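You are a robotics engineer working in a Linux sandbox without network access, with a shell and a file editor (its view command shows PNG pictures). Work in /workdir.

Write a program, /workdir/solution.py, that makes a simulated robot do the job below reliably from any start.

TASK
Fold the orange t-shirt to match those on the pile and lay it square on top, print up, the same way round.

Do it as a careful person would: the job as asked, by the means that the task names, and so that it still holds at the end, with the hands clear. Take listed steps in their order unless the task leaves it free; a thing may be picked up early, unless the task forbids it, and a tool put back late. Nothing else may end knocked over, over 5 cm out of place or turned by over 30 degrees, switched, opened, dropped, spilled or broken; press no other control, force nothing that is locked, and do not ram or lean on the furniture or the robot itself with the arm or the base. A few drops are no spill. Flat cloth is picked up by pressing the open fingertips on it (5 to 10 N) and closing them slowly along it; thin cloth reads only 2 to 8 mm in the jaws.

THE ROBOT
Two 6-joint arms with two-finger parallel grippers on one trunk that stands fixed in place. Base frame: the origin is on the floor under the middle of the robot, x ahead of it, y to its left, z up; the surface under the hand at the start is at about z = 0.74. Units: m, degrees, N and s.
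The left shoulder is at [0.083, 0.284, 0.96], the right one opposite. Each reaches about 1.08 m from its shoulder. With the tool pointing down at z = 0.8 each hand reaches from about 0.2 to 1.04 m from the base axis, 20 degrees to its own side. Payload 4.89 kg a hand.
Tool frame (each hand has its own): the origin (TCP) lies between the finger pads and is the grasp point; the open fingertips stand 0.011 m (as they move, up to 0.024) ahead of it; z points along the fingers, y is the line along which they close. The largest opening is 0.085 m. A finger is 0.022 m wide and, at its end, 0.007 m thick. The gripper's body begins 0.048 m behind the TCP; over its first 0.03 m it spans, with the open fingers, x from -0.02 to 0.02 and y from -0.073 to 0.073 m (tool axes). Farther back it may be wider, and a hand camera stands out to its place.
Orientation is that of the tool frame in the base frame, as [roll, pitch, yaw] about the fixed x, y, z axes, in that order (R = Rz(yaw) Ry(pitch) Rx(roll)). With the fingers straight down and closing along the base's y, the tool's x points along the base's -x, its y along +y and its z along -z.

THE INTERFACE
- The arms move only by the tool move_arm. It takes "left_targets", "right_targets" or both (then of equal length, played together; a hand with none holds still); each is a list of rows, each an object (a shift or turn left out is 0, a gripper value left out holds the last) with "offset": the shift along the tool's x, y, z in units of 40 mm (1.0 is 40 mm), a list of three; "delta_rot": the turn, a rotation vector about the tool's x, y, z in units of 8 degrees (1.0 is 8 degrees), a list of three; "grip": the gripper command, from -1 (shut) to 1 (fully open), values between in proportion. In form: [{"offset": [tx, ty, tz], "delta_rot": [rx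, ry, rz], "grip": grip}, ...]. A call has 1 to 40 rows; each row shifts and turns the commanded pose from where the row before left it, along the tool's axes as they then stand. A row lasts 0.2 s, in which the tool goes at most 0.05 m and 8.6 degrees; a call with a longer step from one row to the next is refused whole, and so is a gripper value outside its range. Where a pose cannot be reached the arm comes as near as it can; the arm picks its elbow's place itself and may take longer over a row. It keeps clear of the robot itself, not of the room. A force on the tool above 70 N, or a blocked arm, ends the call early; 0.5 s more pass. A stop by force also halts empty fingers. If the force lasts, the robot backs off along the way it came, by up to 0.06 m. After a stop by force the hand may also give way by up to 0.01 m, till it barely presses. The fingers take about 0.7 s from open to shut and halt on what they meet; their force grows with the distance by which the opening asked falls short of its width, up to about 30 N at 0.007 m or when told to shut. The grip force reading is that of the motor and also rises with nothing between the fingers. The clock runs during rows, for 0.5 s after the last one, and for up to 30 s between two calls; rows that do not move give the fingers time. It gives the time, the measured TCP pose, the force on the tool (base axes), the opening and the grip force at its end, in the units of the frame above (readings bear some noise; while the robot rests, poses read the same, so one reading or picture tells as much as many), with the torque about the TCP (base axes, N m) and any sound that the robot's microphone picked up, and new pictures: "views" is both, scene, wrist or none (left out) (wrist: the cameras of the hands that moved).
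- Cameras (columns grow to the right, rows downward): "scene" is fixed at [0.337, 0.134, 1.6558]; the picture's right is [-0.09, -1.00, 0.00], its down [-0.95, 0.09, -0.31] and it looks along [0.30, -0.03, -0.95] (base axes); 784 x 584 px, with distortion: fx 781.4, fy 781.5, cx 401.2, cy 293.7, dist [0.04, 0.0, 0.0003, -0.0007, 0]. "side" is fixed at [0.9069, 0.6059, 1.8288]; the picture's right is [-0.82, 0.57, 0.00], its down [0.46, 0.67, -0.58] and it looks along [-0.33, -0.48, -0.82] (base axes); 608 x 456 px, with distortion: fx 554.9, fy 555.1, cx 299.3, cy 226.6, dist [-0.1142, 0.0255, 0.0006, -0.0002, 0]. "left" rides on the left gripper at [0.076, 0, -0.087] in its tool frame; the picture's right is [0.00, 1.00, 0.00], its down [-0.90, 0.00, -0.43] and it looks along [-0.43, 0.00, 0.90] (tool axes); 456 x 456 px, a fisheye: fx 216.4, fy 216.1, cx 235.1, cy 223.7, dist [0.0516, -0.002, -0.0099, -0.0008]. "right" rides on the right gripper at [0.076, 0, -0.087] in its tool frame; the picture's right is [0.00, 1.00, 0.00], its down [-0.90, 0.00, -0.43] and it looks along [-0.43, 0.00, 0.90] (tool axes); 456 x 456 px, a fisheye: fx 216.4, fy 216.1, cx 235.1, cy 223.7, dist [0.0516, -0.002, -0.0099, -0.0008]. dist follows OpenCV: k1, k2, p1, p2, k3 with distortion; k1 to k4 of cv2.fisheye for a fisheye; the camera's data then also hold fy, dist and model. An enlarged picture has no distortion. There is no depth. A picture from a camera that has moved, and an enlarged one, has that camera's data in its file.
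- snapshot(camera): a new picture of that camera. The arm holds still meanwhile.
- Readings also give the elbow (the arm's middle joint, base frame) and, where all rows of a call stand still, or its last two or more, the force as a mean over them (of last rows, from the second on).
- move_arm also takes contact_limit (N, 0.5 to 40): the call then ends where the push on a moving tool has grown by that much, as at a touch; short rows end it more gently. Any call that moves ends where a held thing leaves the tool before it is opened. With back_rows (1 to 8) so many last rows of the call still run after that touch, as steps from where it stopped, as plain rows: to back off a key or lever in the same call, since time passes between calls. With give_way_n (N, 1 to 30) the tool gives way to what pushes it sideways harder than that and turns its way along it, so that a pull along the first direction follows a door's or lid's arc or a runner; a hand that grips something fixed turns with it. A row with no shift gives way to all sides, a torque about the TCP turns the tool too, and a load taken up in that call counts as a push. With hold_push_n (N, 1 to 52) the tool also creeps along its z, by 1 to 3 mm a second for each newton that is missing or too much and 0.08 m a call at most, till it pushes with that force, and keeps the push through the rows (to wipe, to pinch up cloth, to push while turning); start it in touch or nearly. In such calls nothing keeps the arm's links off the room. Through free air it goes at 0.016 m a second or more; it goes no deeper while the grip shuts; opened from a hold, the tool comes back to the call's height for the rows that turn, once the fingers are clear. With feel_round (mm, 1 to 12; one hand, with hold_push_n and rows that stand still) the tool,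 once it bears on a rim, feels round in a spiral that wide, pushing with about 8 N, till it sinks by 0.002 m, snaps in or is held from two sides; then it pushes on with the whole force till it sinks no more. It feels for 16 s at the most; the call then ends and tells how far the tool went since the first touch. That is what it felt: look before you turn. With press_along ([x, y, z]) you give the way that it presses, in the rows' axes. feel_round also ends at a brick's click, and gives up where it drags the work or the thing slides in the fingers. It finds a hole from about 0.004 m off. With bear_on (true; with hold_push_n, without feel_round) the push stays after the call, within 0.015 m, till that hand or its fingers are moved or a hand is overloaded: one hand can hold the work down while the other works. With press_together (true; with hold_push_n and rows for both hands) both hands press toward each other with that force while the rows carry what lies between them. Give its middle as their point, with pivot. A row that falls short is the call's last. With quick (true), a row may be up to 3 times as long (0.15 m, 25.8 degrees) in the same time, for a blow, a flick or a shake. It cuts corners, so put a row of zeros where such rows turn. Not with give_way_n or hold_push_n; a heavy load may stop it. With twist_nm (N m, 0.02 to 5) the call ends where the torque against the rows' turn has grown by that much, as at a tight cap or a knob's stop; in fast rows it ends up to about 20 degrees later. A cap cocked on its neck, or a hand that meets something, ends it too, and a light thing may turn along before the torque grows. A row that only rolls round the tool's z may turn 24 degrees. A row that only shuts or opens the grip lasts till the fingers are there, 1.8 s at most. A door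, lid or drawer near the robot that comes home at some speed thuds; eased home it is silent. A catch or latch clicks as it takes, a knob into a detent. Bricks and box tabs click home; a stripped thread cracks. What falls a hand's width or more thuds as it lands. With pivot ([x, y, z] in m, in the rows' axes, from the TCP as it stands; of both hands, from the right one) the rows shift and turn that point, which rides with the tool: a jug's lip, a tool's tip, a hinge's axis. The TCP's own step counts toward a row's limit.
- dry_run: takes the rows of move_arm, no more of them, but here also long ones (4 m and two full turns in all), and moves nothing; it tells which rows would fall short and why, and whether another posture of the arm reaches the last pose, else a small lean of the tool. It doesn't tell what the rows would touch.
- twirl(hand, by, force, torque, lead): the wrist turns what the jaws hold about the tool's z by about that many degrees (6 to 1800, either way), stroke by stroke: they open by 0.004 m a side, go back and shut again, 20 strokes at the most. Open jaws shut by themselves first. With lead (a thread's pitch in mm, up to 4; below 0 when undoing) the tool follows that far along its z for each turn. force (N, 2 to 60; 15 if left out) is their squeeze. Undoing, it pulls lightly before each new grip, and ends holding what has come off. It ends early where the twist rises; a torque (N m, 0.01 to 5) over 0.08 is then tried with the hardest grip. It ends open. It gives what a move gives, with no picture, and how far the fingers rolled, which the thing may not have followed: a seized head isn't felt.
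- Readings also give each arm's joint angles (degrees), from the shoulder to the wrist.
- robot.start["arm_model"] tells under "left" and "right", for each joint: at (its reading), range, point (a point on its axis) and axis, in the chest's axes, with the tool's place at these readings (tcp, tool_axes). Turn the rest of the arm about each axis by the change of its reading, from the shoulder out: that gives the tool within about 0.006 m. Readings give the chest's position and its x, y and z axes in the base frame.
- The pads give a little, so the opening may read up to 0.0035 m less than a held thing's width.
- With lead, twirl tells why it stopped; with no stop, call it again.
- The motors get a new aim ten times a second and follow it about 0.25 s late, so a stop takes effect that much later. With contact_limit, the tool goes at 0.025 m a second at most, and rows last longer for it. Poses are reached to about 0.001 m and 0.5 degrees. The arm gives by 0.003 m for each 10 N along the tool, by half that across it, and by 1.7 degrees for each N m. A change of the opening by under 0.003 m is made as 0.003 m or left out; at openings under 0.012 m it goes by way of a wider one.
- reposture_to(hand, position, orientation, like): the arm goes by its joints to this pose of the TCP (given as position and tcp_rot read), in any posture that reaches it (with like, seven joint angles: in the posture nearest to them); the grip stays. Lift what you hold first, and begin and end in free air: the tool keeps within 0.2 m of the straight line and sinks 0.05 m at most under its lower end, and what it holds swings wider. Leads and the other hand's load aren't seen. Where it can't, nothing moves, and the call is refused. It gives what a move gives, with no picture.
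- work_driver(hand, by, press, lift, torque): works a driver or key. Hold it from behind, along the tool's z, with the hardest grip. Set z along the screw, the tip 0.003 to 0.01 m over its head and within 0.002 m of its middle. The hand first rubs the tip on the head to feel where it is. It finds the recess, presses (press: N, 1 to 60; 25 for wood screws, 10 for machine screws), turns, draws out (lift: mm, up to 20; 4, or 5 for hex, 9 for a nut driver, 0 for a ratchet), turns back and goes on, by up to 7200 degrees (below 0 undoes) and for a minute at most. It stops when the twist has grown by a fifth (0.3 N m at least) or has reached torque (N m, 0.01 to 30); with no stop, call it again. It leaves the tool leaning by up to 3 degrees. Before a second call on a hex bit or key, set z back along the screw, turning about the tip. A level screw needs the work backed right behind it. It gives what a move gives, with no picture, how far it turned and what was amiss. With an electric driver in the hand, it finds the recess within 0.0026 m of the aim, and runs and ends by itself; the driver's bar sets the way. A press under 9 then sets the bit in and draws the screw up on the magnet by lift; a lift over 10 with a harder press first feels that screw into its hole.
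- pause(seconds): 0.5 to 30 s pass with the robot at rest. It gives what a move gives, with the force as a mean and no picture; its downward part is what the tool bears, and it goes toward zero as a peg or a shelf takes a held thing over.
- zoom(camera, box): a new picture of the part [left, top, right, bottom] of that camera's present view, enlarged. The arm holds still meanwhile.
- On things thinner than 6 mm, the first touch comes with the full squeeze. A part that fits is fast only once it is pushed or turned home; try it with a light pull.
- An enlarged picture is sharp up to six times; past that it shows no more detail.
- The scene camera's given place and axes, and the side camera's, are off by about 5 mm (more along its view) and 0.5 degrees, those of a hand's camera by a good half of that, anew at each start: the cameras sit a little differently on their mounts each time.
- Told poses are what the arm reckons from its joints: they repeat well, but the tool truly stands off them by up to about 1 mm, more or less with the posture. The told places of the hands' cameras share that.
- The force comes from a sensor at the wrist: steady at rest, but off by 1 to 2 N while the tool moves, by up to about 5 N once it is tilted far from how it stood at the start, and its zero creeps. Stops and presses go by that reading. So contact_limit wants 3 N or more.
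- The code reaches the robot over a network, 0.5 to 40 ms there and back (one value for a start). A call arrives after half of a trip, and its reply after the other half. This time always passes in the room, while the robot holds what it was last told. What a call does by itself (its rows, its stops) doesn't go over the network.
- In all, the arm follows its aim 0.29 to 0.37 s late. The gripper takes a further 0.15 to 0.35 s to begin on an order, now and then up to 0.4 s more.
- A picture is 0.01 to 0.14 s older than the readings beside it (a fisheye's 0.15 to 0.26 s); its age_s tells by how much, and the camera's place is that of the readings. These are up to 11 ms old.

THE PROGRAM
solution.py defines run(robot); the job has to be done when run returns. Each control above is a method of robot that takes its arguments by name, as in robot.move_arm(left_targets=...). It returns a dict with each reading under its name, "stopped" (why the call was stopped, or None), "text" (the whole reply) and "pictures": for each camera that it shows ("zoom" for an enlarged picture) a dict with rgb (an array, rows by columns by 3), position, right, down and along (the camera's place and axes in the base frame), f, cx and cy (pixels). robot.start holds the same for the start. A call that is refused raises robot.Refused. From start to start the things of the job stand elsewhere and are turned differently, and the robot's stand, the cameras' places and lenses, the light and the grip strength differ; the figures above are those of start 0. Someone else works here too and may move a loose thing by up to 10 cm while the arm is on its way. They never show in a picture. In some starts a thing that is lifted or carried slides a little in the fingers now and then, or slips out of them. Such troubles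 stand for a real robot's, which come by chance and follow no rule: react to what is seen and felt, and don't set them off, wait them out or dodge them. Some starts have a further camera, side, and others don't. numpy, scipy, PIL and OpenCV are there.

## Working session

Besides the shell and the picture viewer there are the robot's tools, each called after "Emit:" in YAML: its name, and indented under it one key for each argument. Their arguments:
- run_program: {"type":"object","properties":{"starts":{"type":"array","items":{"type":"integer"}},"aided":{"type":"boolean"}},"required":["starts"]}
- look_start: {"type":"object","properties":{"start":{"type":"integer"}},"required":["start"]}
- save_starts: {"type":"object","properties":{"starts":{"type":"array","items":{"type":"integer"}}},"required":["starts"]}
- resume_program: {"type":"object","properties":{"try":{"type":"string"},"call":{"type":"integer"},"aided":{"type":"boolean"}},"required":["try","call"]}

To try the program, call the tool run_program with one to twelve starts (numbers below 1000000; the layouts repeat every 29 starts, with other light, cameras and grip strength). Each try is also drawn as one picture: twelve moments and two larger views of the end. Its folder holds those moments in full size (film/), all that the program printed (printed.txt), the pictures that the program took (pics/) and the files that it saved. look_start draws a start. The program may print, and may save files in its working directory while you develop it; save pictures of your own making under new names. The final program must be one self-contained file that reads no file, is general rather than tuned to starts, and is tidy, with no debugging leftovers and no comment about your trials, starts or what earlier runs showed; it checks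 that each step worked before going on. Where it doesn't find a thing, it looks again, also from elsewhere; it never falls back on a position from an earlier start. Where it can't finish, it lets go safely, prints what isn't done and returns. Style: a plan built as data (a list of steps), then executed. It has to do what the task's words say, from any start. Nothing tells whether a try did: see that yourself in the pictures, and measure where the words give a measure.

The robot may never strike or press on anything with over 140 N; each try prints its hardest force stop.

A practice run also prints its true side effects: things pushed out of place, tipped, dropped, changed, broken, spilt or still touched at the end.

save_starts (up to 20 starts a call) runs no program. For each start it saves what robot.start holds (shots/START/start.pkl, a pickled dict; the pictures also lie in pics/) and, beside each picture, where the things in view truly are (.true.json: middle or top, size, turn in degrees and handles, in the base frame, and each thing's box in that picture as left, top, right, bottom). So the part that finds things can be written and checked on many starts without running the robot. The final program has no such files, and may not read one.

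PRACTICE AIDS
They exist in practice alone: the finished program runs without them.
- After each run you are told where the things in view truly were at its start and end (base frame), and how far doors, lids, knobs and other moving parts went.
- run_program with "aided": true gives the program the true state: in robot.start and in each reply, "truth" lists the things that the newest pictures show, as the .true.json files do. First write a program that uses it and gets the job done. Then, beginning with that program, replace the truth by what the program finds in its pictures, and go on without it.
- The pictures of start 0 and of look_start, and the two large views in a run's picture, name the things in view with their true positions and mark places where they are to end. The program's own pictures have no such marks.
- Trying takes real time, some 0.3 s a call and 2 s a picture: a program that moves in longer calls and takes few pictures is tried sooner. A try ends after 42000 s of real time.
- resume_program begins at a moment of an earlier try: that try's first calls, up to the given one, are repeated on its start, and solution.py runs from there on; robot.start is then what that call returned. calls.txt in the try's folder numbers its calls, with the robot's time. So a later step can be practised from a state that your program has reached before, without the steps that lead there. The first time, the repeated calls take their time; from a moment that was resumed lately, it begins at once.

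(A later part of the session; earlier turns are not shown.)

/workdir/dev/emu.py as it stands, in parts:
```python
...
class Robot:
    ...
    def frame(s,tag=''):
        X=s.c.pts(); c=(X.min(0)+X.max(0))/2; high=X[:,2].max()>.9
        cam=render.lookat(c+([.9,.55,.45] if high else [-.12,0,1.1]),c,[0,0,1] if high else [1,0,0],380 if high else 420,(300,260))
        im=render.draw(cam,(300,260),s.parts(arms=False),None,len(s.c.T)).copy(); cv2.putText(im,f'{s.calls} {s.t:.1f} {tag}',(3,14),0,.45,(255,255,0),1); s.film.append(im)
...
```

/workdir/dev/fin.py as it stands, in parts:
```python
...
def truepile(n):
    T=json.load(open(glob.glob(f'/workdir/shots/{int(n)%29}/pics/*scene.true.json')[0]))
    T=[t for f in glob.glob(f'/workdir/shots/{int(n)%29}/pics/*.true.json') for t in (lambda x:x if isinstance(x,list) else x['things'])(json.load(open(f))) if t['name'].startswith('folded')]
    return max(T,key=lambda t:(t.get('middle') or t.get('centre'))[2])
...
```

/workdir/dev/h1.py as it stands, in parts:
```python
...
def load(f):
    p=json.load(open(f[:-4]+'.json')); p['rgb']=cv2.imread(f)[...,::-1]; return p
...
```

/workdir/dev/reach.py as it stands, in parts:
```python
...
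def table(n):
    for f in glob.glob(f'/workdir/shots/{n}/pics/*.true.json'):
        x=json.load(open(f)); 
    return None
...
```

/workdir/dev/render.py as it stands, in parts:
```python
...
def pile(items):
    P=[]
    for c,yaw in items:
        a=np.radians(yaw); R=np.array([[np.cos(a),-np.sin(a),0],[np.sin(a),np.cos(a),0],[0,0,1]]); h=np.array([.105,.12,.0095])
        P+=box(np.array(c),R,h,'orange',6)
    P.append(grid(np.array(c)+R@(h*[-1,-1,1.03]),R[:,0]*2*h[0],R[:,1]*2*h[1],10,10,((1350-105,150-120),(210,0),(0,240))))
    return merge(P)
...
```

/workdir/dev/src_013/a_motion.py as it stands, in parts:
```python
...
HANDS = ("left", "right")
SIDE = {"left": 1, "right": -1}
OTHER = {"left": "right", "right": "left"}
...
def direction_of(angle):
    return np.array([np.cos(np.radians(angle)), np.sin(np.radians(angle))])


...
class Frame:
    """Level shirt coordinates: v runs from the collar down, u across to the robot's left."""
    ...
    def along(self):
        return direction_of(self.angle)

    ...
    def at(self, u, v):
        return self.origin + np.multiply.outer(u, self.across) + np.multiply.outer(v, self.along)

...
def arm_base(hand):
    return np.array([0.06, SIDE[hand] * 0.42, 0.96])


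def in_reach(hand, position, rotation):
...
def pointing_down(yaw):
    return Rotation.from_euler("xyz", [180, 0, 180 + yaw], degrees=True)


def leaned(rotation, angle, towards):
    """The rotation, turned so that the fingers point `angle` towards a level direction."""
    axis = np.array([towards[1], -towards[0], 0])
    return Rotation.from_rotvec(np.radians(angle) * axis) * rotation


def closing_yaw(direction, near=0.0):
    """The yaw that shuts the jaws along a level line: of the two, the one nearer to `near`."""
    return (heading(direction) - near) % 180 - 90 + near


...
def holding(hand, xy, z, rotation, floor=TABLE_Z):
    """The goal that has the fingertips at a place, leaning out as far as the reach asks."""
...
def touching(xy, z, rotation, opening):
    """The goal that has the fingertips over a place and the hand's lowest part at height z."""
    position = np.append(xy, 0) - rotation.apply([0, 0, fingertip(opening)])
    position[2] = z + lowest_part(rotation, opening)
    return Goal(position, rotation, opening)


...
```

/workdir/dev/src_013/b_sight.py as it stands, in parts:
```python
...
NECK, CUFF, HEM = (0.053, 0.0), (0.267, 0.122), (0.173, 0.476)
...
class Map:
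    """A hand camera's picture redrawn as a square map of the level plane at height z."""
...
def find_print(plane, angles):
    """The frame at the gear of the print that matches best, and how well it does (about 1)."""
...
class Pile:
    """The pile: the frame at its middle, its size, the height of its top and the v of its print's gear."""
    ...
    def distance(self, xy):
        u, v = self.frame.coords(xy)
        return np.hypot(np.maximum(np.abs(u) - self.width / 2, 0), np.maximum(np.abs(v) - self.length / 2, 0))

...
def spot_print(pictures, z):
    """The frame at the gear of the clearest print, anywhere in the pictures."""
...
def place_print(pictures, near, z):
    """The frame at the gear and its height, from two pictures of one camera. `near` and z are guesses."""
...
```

View /workdir/view/a.jpg

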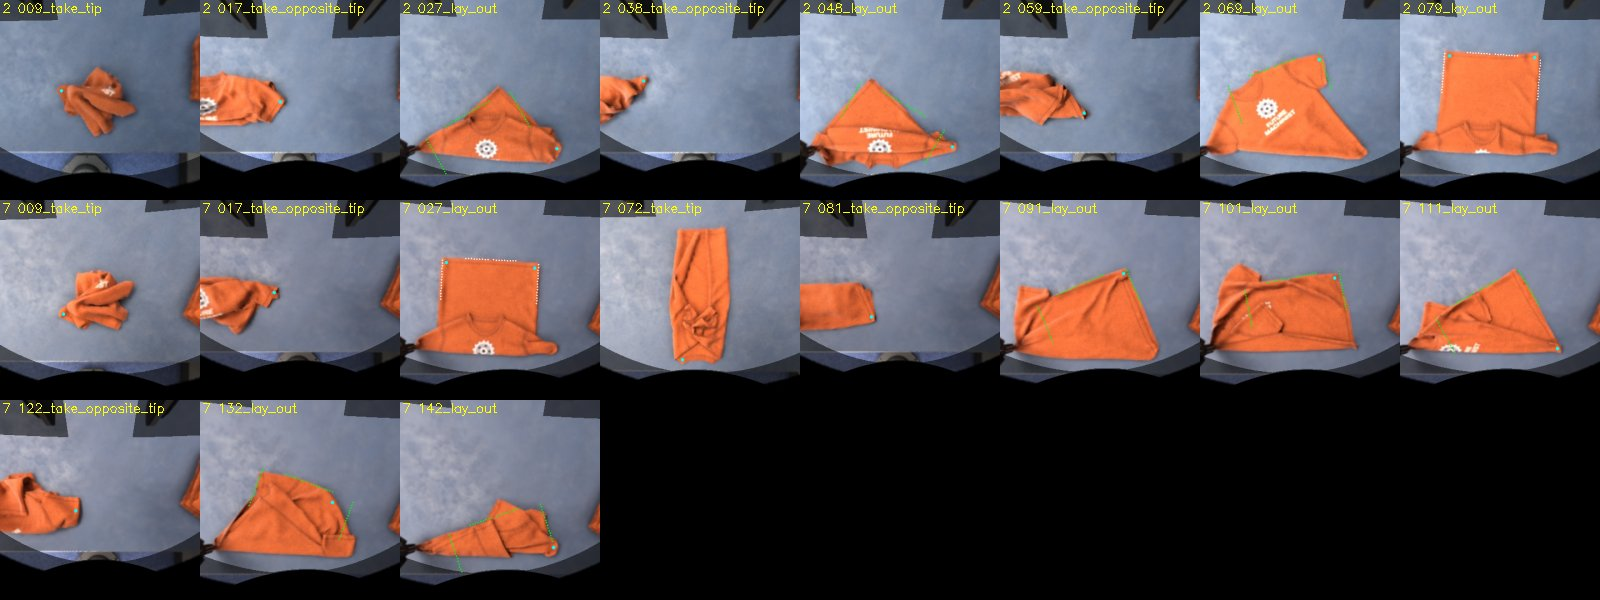

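```bash
cd /workdir && grep -l "leant\|touched\|blocked" runs/0*/log.txt; ls runs/013_start2/film | head -20; python3 - <<'E'
import cv2,numpy as np,glob
F=['shots/2/pics/000_scene.png','shots/2/pics/000_side.png']+sorted(glob.glob('runs/013_start2/film/*'))[-4:]
print(F)
ims=[cv2.resize(cv2.imread(f),(560,420)) for f in F]
cv2.imwrite('view/a.jpg',np.vstack([np.hstack(ims[:3]),np.hstack(ims[3:6])]),[1,85])
E
grep -h "work \[" runs/013_start*/log.txt | cut -c1-150; sed -n '1,3p' runs/013_start2/calls.txt | cut -c1-200
```

```text
runs/013_start2/log.txt
00_0s.png
01_75s.png
02_142s.png
03_168s.png
04_197s.png
05_210s.png
06_228s.png
07_241s.png
08_254s.png
09_260s.png
10_293s.png
11_302s.png
['shots/2/pics/000_scene.png', 'shots/2/pics/000_side.png', 'runs/013_start2/film/08_254s.png', 'runs/013_start2/film/09_260s.png', 'runs/013_start2/film/10_293s.png', 'runs/013_start2/film/11_302s.png']
     work [0.78, -0.12] 170 table [[0.187, -0.657], [0.937, 0.743]] pile [0.691, 0.374] 28 [0.214, 0.237, 0.798]
     work [0.56, 0.24] -20 table [[0.498, -0.687], [1.248, 0.697]] pile [0.774, -0.395] 186 [0.279, 0.319, 0.085]
     work [0.4, 0.18] -15 table [[0.301, -0.695], [1.051, 0.705]] pile [0.6, -0.364] 212 [0.213, 0.238, 0.8]
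     work [0.56, 0.22] -20 table [[0.5, -0.695], [1.25, 0.693]] pile [0.737, -0.344] 166 [0.215, 0.238, 0.793]
     work [0.41, 0.27] -20 table [[0.303, -0.746], [1.053, 0.65]] pile [0.51, -0.288] 192 [0.218, 0.241, 0.788]
     work [0.53, 0.02] 0 table [[0.503, -0.799], [1.253, 0.597]] pile [0.791, -0.512] 174 [0.214, 0.238, 0.8]
     work [0.83, -0.06] 180 table [[0.193, -0.661], [0.941, 0.747]] pile [0.72, 0.418] 24 [0.211, 0.235, 0.793]
     work [0.83, -0.08] 180 table [[0.191, -0.662], [0.939, 0.75]] pile [0.736, 0.379] 348 [0.212, 0.236, 0.795]
     work [0.53, 0.07] 0 table [[0.5, -0.695], [1.25, 0.693]] pile [0.76, -0.407] 170 [0.214, 0.236, 0.791]
     work [0.38, 0.13] -10 table [[0.2, -0.805], [0.95, 0.599]] pile [0.401, -0.342] 170 [0.214, 0.237, 0.8]
     work [0.51, 0.22] -20 table [[0.451, -0.646], [1.201, 0.746]] pile [0.647, -0.333] 168 [0.213, 0.235, 0.793]
     work [0.58, 0.06] 0 table [[0.555, -0.749], [1.305, 0.647]] pile [0.778, -0.437] 153 [0.214, 0.237, 0.802]
1 2.6 s move_arm
2 2.6 s snapshot
3 2.6 s snapshot
```

View /workdir/view/a.jpg

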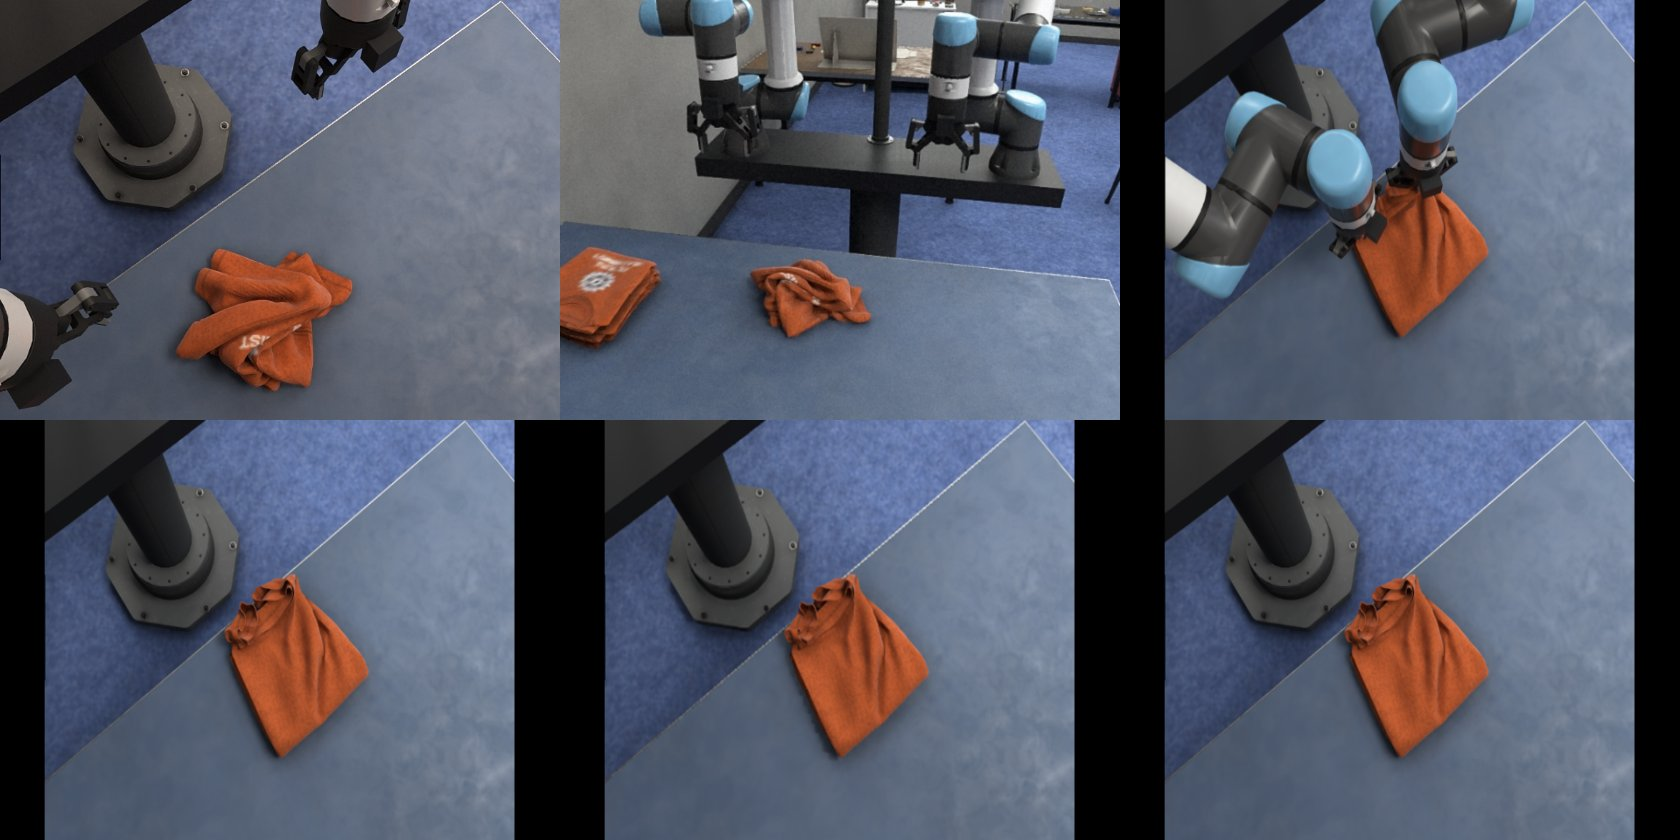

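```bash
cd /workdir && cat > dev/h3.py <<'E'
import sys; sys.path.insert(0,'/workdir/dev'); from h1 import *
c=json.load(open('/workdir/shots/2/pics/000_side.json')); im=cv2.imread('/workdir/shots/2/pics/000_side.png'); H,W=im.shape[:2]
for px,py in ((715-560,232),(748-560,185)):
    x,y=px*W/560,py*H/420; r=np.array(c['along'])+(x-c['cx'])/c['f']*np.array(c['right'])+(y-c['cy'])/c['f']*np.array(c['down']); print('wall foot',(c['position']-r*c['position'][2]/r[2]).round(2))
d='/workdir/runs/013_start10/pics/'; F=[f for f in sorted(glob.glob(d+'*_right.png'))]; ims=[]
for f in F[1:3]+F[4:6]:
    p=load(f); m=Map(p,(.775,-.39),.24,.8); g,s=find_print(m,np.arange(160,221,3)); print(f[-13:],g,s,np.median(m.redness[m.orange]))
    ims+=[(m.rgb*(.4+.6*m.seen[...,None]))[::-1,::-1,::-1].astype('u1')]
    ims+=[np.dstack([np.clip(1-m.redness/.4,0,1)[::-1,::-1]*255]*3).astype('u1')]
cv2.imwrite('/workdir/view/a.jpg',np.vstack([np.hstack(ims[0::2]),np.hstack(ims[1::2])]))
E
python3 dev/h3.py
```

```text
wall foot [-0.63 -0.91  0.  ]
wall foot [-1.18 -0.92  0.  ]
003_right.png Frame(origin=array([ 0.759, -0.39 ]), angle=np.int64(187)) 0.9020536 0.44911784
005_right.png Frame(origin=array([ 0.765, -0.386]), angle=np.int64(190)) 0.91750276 0.46011552
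013_right.png Frame(origin=array([ 0.761, -0.388]), angle=np.int64(187)) 0.9057342 0.4565179
015_right.png Frame(origin=array([ 0.765, -0.386]), angle=np.int64(190)) 0.9129485 0.46331033
```

View /workdir/view/a.jpg

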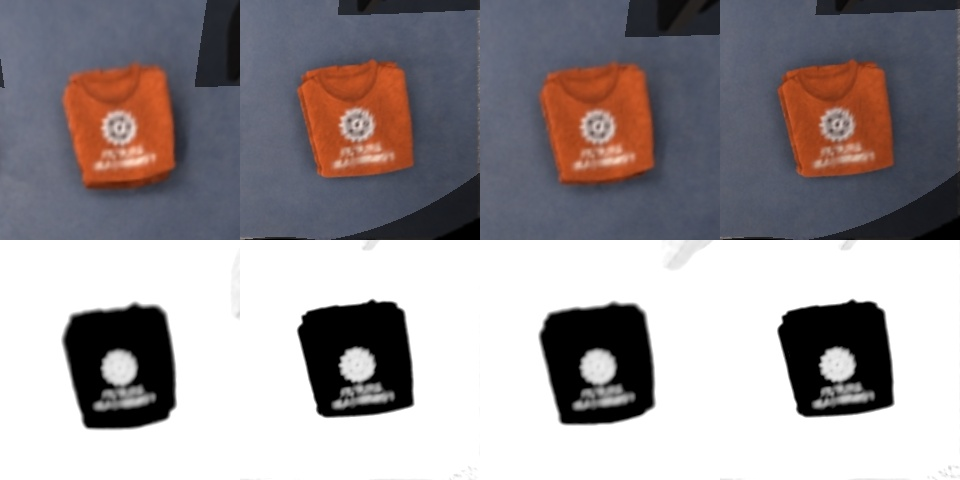

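```bash
cd /workdir && cat > dev/h3.py <<'E'
import sys; sys.path.insert(0,'/workdir/dev'); from h1 import *
d='/workdir/runs/013_start10/pics/'
print([f.split('/')[-1] for f in sorted(glob.glob(d+'*.png'))][:14])
near=spot_print([load(d+'002_left.png'),load(d+'003_right.png')],.8); print(near)
for a,b in ((7,5),(15,13)):
    P=[load(d+f'{k:03d}_right.png') for k in (a,b)]; print([p['position'] for p in P],[p.get('age_s') for p in P])
    for p in P:
        g,s=find_print(Map(p,near.origin,.24,.8),near.angle+np.arange(-30,31,3)); print(g,s, find_print(Map(p,g.origin,.13,.8,.001),g.angle+np.arange(-3,3.1)))
    print(place_print(P,near,.8))
E
python3 dev/h3.py
```

```text
['000_left.png', '000_right.png', '000_scene.png', '000_side.png', '002_left.png', '003_right.png', '005_right.png', '008_right.png', '012_left.png', '013_right.png', '015_right.png', '018_right.png', '021_left.png', '023_scene.png']
Frame(origin=array([ 0.76, -0.39]), angle=190)Traceback (most recent call last):
  File "/workdir/dev/h3.py", line 6, in <module>
    P=[load(d+f'{k:03d}_right.png') for k in (a,b)]; print([p['position'] for p in P],[p.get('age_s') for p in P])
       ~~~~^^^^^^^^^^^^^^^^^^^^^^^^
  File "/workdir/dev/h1.py", line 4, in load
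    p=json.load(open(f[:-4]+'.json')); p['rgb']=cv2.imread(f)[...,::-1]; return p
                ~~~~^^^^^^^^^^^^^^^^
FileNotFoundError: [Errno 2] No such file or directory: '/workdir/runs/013_start10/pics/007_right.json'
```

```bash
cd /workdir && sed -i 's/((7,5),(15,13))/((8,5),(18,15))/' dev/h3.py && python3 dev/h3.py
```

```text
['000_left.png', '000_right.png', '000_scene.png', '000_side.png', '002_left.png', '003_right.png', '005_right.png', '008_right.png', '012_left.png', '013_right.png', '015_right.png', '018_right.png', '021_left.png', '023_scene.png']
Frame(origin=array([ 0.76, -0.39]), angle=190)
[[0.7596, -0.3913, 1.1605], [0.7597, -0.2297, 1.1593]] [0.256, 0.254]
Frame(origin=array([ 0.764, -0.39 ]), angle=np.int64(187)) 0.91703767 (Frame(origin=array([ 0.765, -0.389]), angle=np.float64(189.0)), np.float32(0.9174245))
Frame(origin=array([ 0.766, -0.386]), angle=np.int64(187)) 0.9160824 (Frame(origin=array([ 0.74 , -0.257]), angle=np.float64(184.0)), np.float32(0.9166084))
(Frame(origin=array([ 0.77672796, -0.38400476]), angle=np.float64(186.5)), np.float64(0.01705012126221217))
[[0.759, -0.386, 1.1604], [0.7599, -0.2255, 1.1598]] [0.246, 0.235]
Frame(origin=array([ 0.764, -0.39 ]), angle=np.int64(187)) 0.9184888 (Frame(origin=array([ 0.764, -0.389]), angle=np.float64(188.0)), np.float32(0.9172974))
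Frame(origin=array([ 0.766, -0.386]), angle=np.int64(190)) 0.9142813 (Frame(origin=array([ 0.766, -0.386]), angle=np.float64(189.0)), np.float32(0.9130012))
(Frame(origin=array([ 0.76409463, -0.38905678]), angle=np.float64(188.5)), np.float64(0.793179370847237))
```

```bash
cd /workdir && cat dev/kin.py | cut -c1-240; sed -n 106,126p dev/emu.py | cut -c1-240
```

```text
"""UR5e kinematics in the mirrored (left arm) frame, and capsules."""
import numpy as np
BASE=np.array([0.06,0.42,0.96]); Z=np.array([0,0,1.])
def ik(h,p,R,sign=1):
    """returns joints (deg, 6), excess reach, points"""
    M=np.array([1,1 if h=='left' else -1,1.]); p=p*M; z=R[:,2]*M; x=R[:,0]*M
    W=p-0.242*z-BASE; rho=np.hypot(*W[:2]); a=np.arctan2(W[1],W[0])+np.arcsin(min(1,0.134/rho))
    e=np.array([np.cos(a),np.sin(a),0]); n=np.array([-e[1],e[0],0])
    x5=np.cross(z,n)*sign; s5=np.linalg.norm(x5); x5=x5/(s5+1e-12)
    q5=np.degrees(np.arctan2(s5*sign,-z@n))
    Q=W-0.0997*x5; r,zz=Q@e,Q[2]; d=np.hypot(r,zz); dc=np.clip(d,0.115,0.8168)
    q3=np.arccos((dc*dc-.425**2-.392**2)/(2*.425*.392)); q2=np.arctan2(r,zz)-np.arctan2(.392*np.sin(q3),.425+.392*np.cos(q3))
    phi=np.degrees(np.arctan2(x5@e,x5[2])); q4=(np.degrees(q2+q3)+90-phi+76)%360-76
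    q6=-np.degrees(np.arctan2(np.cross(-x5,x)@z,-x5@x))
    el=0.425*(np.sin(q2)*e+np.cos(q2)*Z); q=r*e+zz*Z
    S=lambda v:(v+BASE)*M
    caps=[(S(-0.138*n),S(el-0.138*n),0.055),(S(el-0.17*n),S(el+0.02*n),0.058),(S(el-0.007*n),S(q-0.007*n),0.042),(S(q+0.02*n),S(q-0.10*n),0.042),(S(Q-0.03*x5),S(W-0.02*x5),0.042),(S(W-0.03*z),S(W+0.15*z),0.042)]
    pp=p*M; caps+=[(pp-0.065*R[:,2]-0.05*R[:,1],pp-0.065*R[:,2]+0.05*R[:,1],0.025),(pp-0.06*R[:,2],pp+0.012*R[:,2],0.013),(pp-0.10*R[:,2]+0.04*R[:,0],pp-0.10*R[:,2]+0.078*R[:,0],0.022)]
    return np.array([-np.degrees(a),np.degrees(q2),np.degrees(q3),q4,q5,q6]),d-0.8168,caps
def segdist(a,b,c,d):
    u=b-a; v=d-c; r=a-c; aa=u@u; bb=u@v; ee=v@v; cc=u@r; ff=v@r
    s=np.clip((bb*ff-cc*ee)/(aa*ee-bb*bb+1e-13),0,1); t=np.clip((bb*s+ff)/ee,0,1); s=np.clip((bb*t-cc)/aa,0,1)
    return np.linalg.norm(r+u*s-v*t)
def gap(A,B): return min((segdist(a,b,c,d)-r-s,i,j) for i,(a,b,r) in enumerate(A) for j,(c,d,s) in enumerate(B))
    def check(s):
        C={}
        for h in HANDS:
            q,ex,C[h]=kin.ik(h,s.p[h],s.R[h])
            if ex>0.001: s.warn(h+'reach',f'{h} out of reach by {ex:.3f} at {s.p[h].round(2)}')
            if q[2]>164 or not -66<q[3]<273 or abs(q[5])>175 or not 12<q[4]<168: s.warn(h+'joint',f'{h} joint limit {q.round()}')
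            for j,(a,b,r) in enumerate(C[h]):
                for e in (a,b):
                    p=s.pl[-1]; l=(e-p['centre'])@Rz(p['yaw']); floor=.802 if abs(l[0])<.1075+r*.7 and abs(l[1])<.122+r*.7 else .74
                    if j>1 and e[2]-r<floor-(.008 if j==7 else 0): s.warn(h+'low',f'{h} part {j} touches {"pile" if floor>.75 else "table"}')
        if np.linalg.norm(s.p['left']-s.p['right'])<.55:
            g=kin.gap(C['left'][2:],C['right'][2:])
            if g[0]<.01: s.warn('gap',f'arms {g[0]:.3f} apart, parts {g[1]+2},{g[2]+2}')
    def move_arm(s,left_targets=None,right_targets=None,views=None,quick=False,contact_limit=None,**kw):
        assert not kw,kw
        rows={h:r for h,r in zip(HANDS,(left_targets,right_targets)) if r}; N=len(next(iter(rows.values()))); s.calls+=1; a0=s.awake
        if not all(len(r)==N for r in rows.values()) or N>40: raise Refused('rows')
        path={h:[] for h in rows}; grips={h:[] for h in rows}; cur={h:s.cmd[h] for h in rows}; w={h:s.wc[h] for h in rows}; m=3 if quick else 1
        for k in range(N):
            n=20
            for h in rows:
```

```bash
cd /workdir && cat > dev/reach3.py <<'E'
import sys; sys.path.insert(0,'/workdir/dev'); from fin import *; import kin
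X0=eval(open('/workdir/dev/tables.txt').read())
def lean(g): return round(np.degrees(np.arccos(min(1,-g.rotation.apply([0,0,1])[2]))))
def fold_frame(table,pile):
    rows=((0,.1),(.08,.22),(.2,.23),(.25,.18),(HEM[1],HEM[0])); u,v=np.array([(u,v) for v,h in rows for u in np.linspace(-h,h,5)]).T
    necks=np.dstack(np.meshgrid(np.arange(.25,1,.01),np.arange(-.45,.45,.01))).reshape(-1,1,2); st=0 if pile.frame.along[0]<0 else 180; best=None; least=np.inf
    for turn in range(-20,21,5):
        fr=Frame(np.zeros(2),st+turn); P=necks+fr.at(u,v); off=np.maximum(table[0]-P,P-table[1]).max(axis=(1,2))
        cost=40*np.maximum(off+.025,0)+10*np.maximum(off+.08,0)**2+20*np.maximum(.07-pile.distance(P).min(1),0)+.002*abs(turn)
        for h in HANDS:
            B=necks+fr.at(SIDE[h]*np.array([.08,.08,-.21 if st==0 else -.16]),np.array([0,HEM[1],.14 if st==0 else .45])); r=np.linalg.norm(B-arm_base(h)[:2],axis=2)
            cost+=np.sum(12*(r-np.clip(r,.42,.86))**2+.5*(r-.65)**2,axis=1)
        if cost.min()<least: best,least=Frame(necks[cost.argmin(),0],fr.angle),cost.min()
    return best
for n in range(29):
    t=truepile(n); pile=Pile(Frame(np.array((t.get('middle') or t.get('centre'))[:2]),t['yaw']-90),.215,.244,.8,0); w=fold_frame(np.array(X0[n]),pile); out=[]
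    for L in (0,21,36):
      o=''
      for own in HANDS:
        cr=OTHER[own]; s=SIDE[own]; sl,hm=(.21,.13,.02),(.16,.455,.01); pl={cr:sl,own:hm} if w.along[0]>0 else {cr:hm,own:sl}; G={}; ls=[]
        for h,(u,v,e) in pl.items():
            y=closing_yaw(w.across) if h==own else closing_yaw(w.along,-90*SIDE[h]); tw=direction_of(y); tw*=np.sign(tw@(w.at(s*u,v)-arm_base(h)[:2]))
            for l in range(L*(h==cr),60,3):
                g=touching(w.at(s*u,v),.74,leaned(pointing_down(y),l,tw),.035)
                if in_reach(h,g.position+[0,0,.01],g.rotation): break
            ls.append(l); R=leaned(pointing_down(y),L*(h==cr),tw)
            G[h]=[g]+[holding(h,w.at(s*(u+(e-u)*k),v),.756+.17*min(k,1-k),R) for k in (.15,.5,.85,1,1.15)]
        gp=min(kin.gap(*[kin.ik(h,G[h][k].position,G[h][k].rotation.as_matrix())[2][1:] for h in HANDS])[0] for k in range(6))
        o+=' %2d/%2d %4d'%(*ls,gp*1e3)
      out.append(o)
    print('%2d'%n,w.origin.round(2),w.angle,' |'.join(out))
E
python3 dev/reach3.py
```

```text
 0 [0.43 0.15] 0   6/ 0   13  0/ 3   56 | 21/ 0   89 21/ 3  119 | 36/ 0  137 36/ 3  130
 1 [ 0.83 -0.08] 180   0/ 0  130  0/ 0  115 | 21/ 0  156 21/ 0  156 | 36/ 0  162 36/ 0  162
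 2 [0.53 0.  ] 0   0/12   31  0/12   31 | 21/12   69 21/12   69 | 36/12   96 36/12   96
 3 [0.48 0.1 ] -5   3/ 0   -2  0/ 3   49 | 21/ 0   51 21/ 3  116 | 36/ 0   97 36/ 3  131
 4 [0.37 0.11] 0   0/ 0   43  0/ 0   75 | 21/ 0  112 21/ 0  132 | 36/ 0  142 36/ 0  151
 5 [0.4  0.15] -10   0/ 0   -8  0/ 0   98 | 21/ 0   77 21/ 0  144 | 36/ 0  118 36/ 0  153
 6 [ 0.74 -0.22] 160   0/ 0   95  0/ 0  125 | 21/ 0  156 21/ 0  156 | 36/ 0  161 36/ 0  162
 7 [0.58 0.  ] 0   0/24   10  0/24   10 | 21/24   22 21/24   22 | 36/24   46 36/24   46
 8 [0.48 0.14] 0   9/ 0   -9  0/12   53 | 21/ 0   59 21/12   81 | 36/ 0  113 36/12  110
 9 [0.39 0.11] -5   0/ 0   20  0/ 0   82 | 21/ 0   94 21/ 0  136 | 36/ 0  140 36/ 0  155
10 [0.52 0.01] 0   0/ 9   26  0/12   35 | 21/ 9   80 21/12   70 | 36/ 9  108 36/12   97
11 [0.48 0.19] -5  21/ 0  -21  0/12   69 | 21/ 0   33 21/12   91 | 36/ 0   83 36/12  121
12 [0.36 0.05] 0   0/ 0   61  0/ 0   76 | 21/ 0  120 21/ 0  127 | 36/ 0  146 36/ 0  155
13 [0.79 0.  ] 180   0/ 0  123  0/ 0  123 | 21/ 0  156 21/ 0  156 | 36/ 0  162 36/ 0  162
14 [0.53 0.01] 0   0/12   28  0/12   34 | 21/12   69 21/12   70 | 36/12   95 36/12   97
15 [0.53 0.08] 0   6/ 9   13  0/18   32 | 21/ 9   75 21/18   51 | 36/ 9  103 36/18   78
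16 [0.38 0.21] 0  12/ 0   24  0/ 0   72 | 21/ 0   95 21/ 0  127 | 36/ 0  136 36/ 0  135
17 [0.36 0.16] -10   0/ 0    5  0/ 0  111 | 21/ 0   89 21/ 0  146 | 36/ 0  133 36/ 0  155
18 [0.47 0.04] 0   0/ 0    7  0/ 3   31 | 21/ 0   80 21/ 3  103 | 36/ 0  135 36/ 3  133
19 [ 0.75 -0.17] 160   0/ 0   94  0/ 0  133 | 21/ 0  150 21/ 0  156 | 36/ 0  151 36/ 0  162
20 [0.37 0.16] -15   0/ 0  -12  0/ 0  126 | 21/ 0   77 21/ 0  151 | 36/ 0  116 36/ 0  155
21 [ 0.84 -0.11] 180   0/ 0  133  0/ 0  111 | 21/ 0  156 21/ 0  152 | 36/ 0  162 36/ 0  162
22 [0.79 0.  ] 180   0/ 0  123  0/ 0  123 | 21/ 0  156 21/ 0  156 | 36/ 0  162 36/ 0  162
23 [ 0.79 -0.02] 180   0/ 0  124  0/ 0  121 | 21/ 0  156 21/ 0  156 | 36/ 0  162 36/ 0  162
24 [0.38 0.06] 0   0/ 0   52  0/ 0   67 | 21/ 0  117 21/ 0  128 | 36/ 0  145 36/ 0  155
25 [0.53 0.02] 0   0/12   25  0/15   36 | 21/12   68 21/15   58 | 36/12   94 36/15   85
26 [0.38 0.18] -20   0/ 0  -32  0/ 0  132 | 21/ 0   55 21/ 0  154 | 36/ 0   97 36/ 0  155
27 [0.35 0.06] 0   0/ 0   62  0/ 0   79 | 21/ 0  120 21/ 0  128 | 36/ 0  146 36/ 0  155
28 [0.43 0.11] 0   0/ 0   22  0/ 0   44 | 21/ 0   95 21/ 0  118 | 36/ 0  141 36/ 0  135
```

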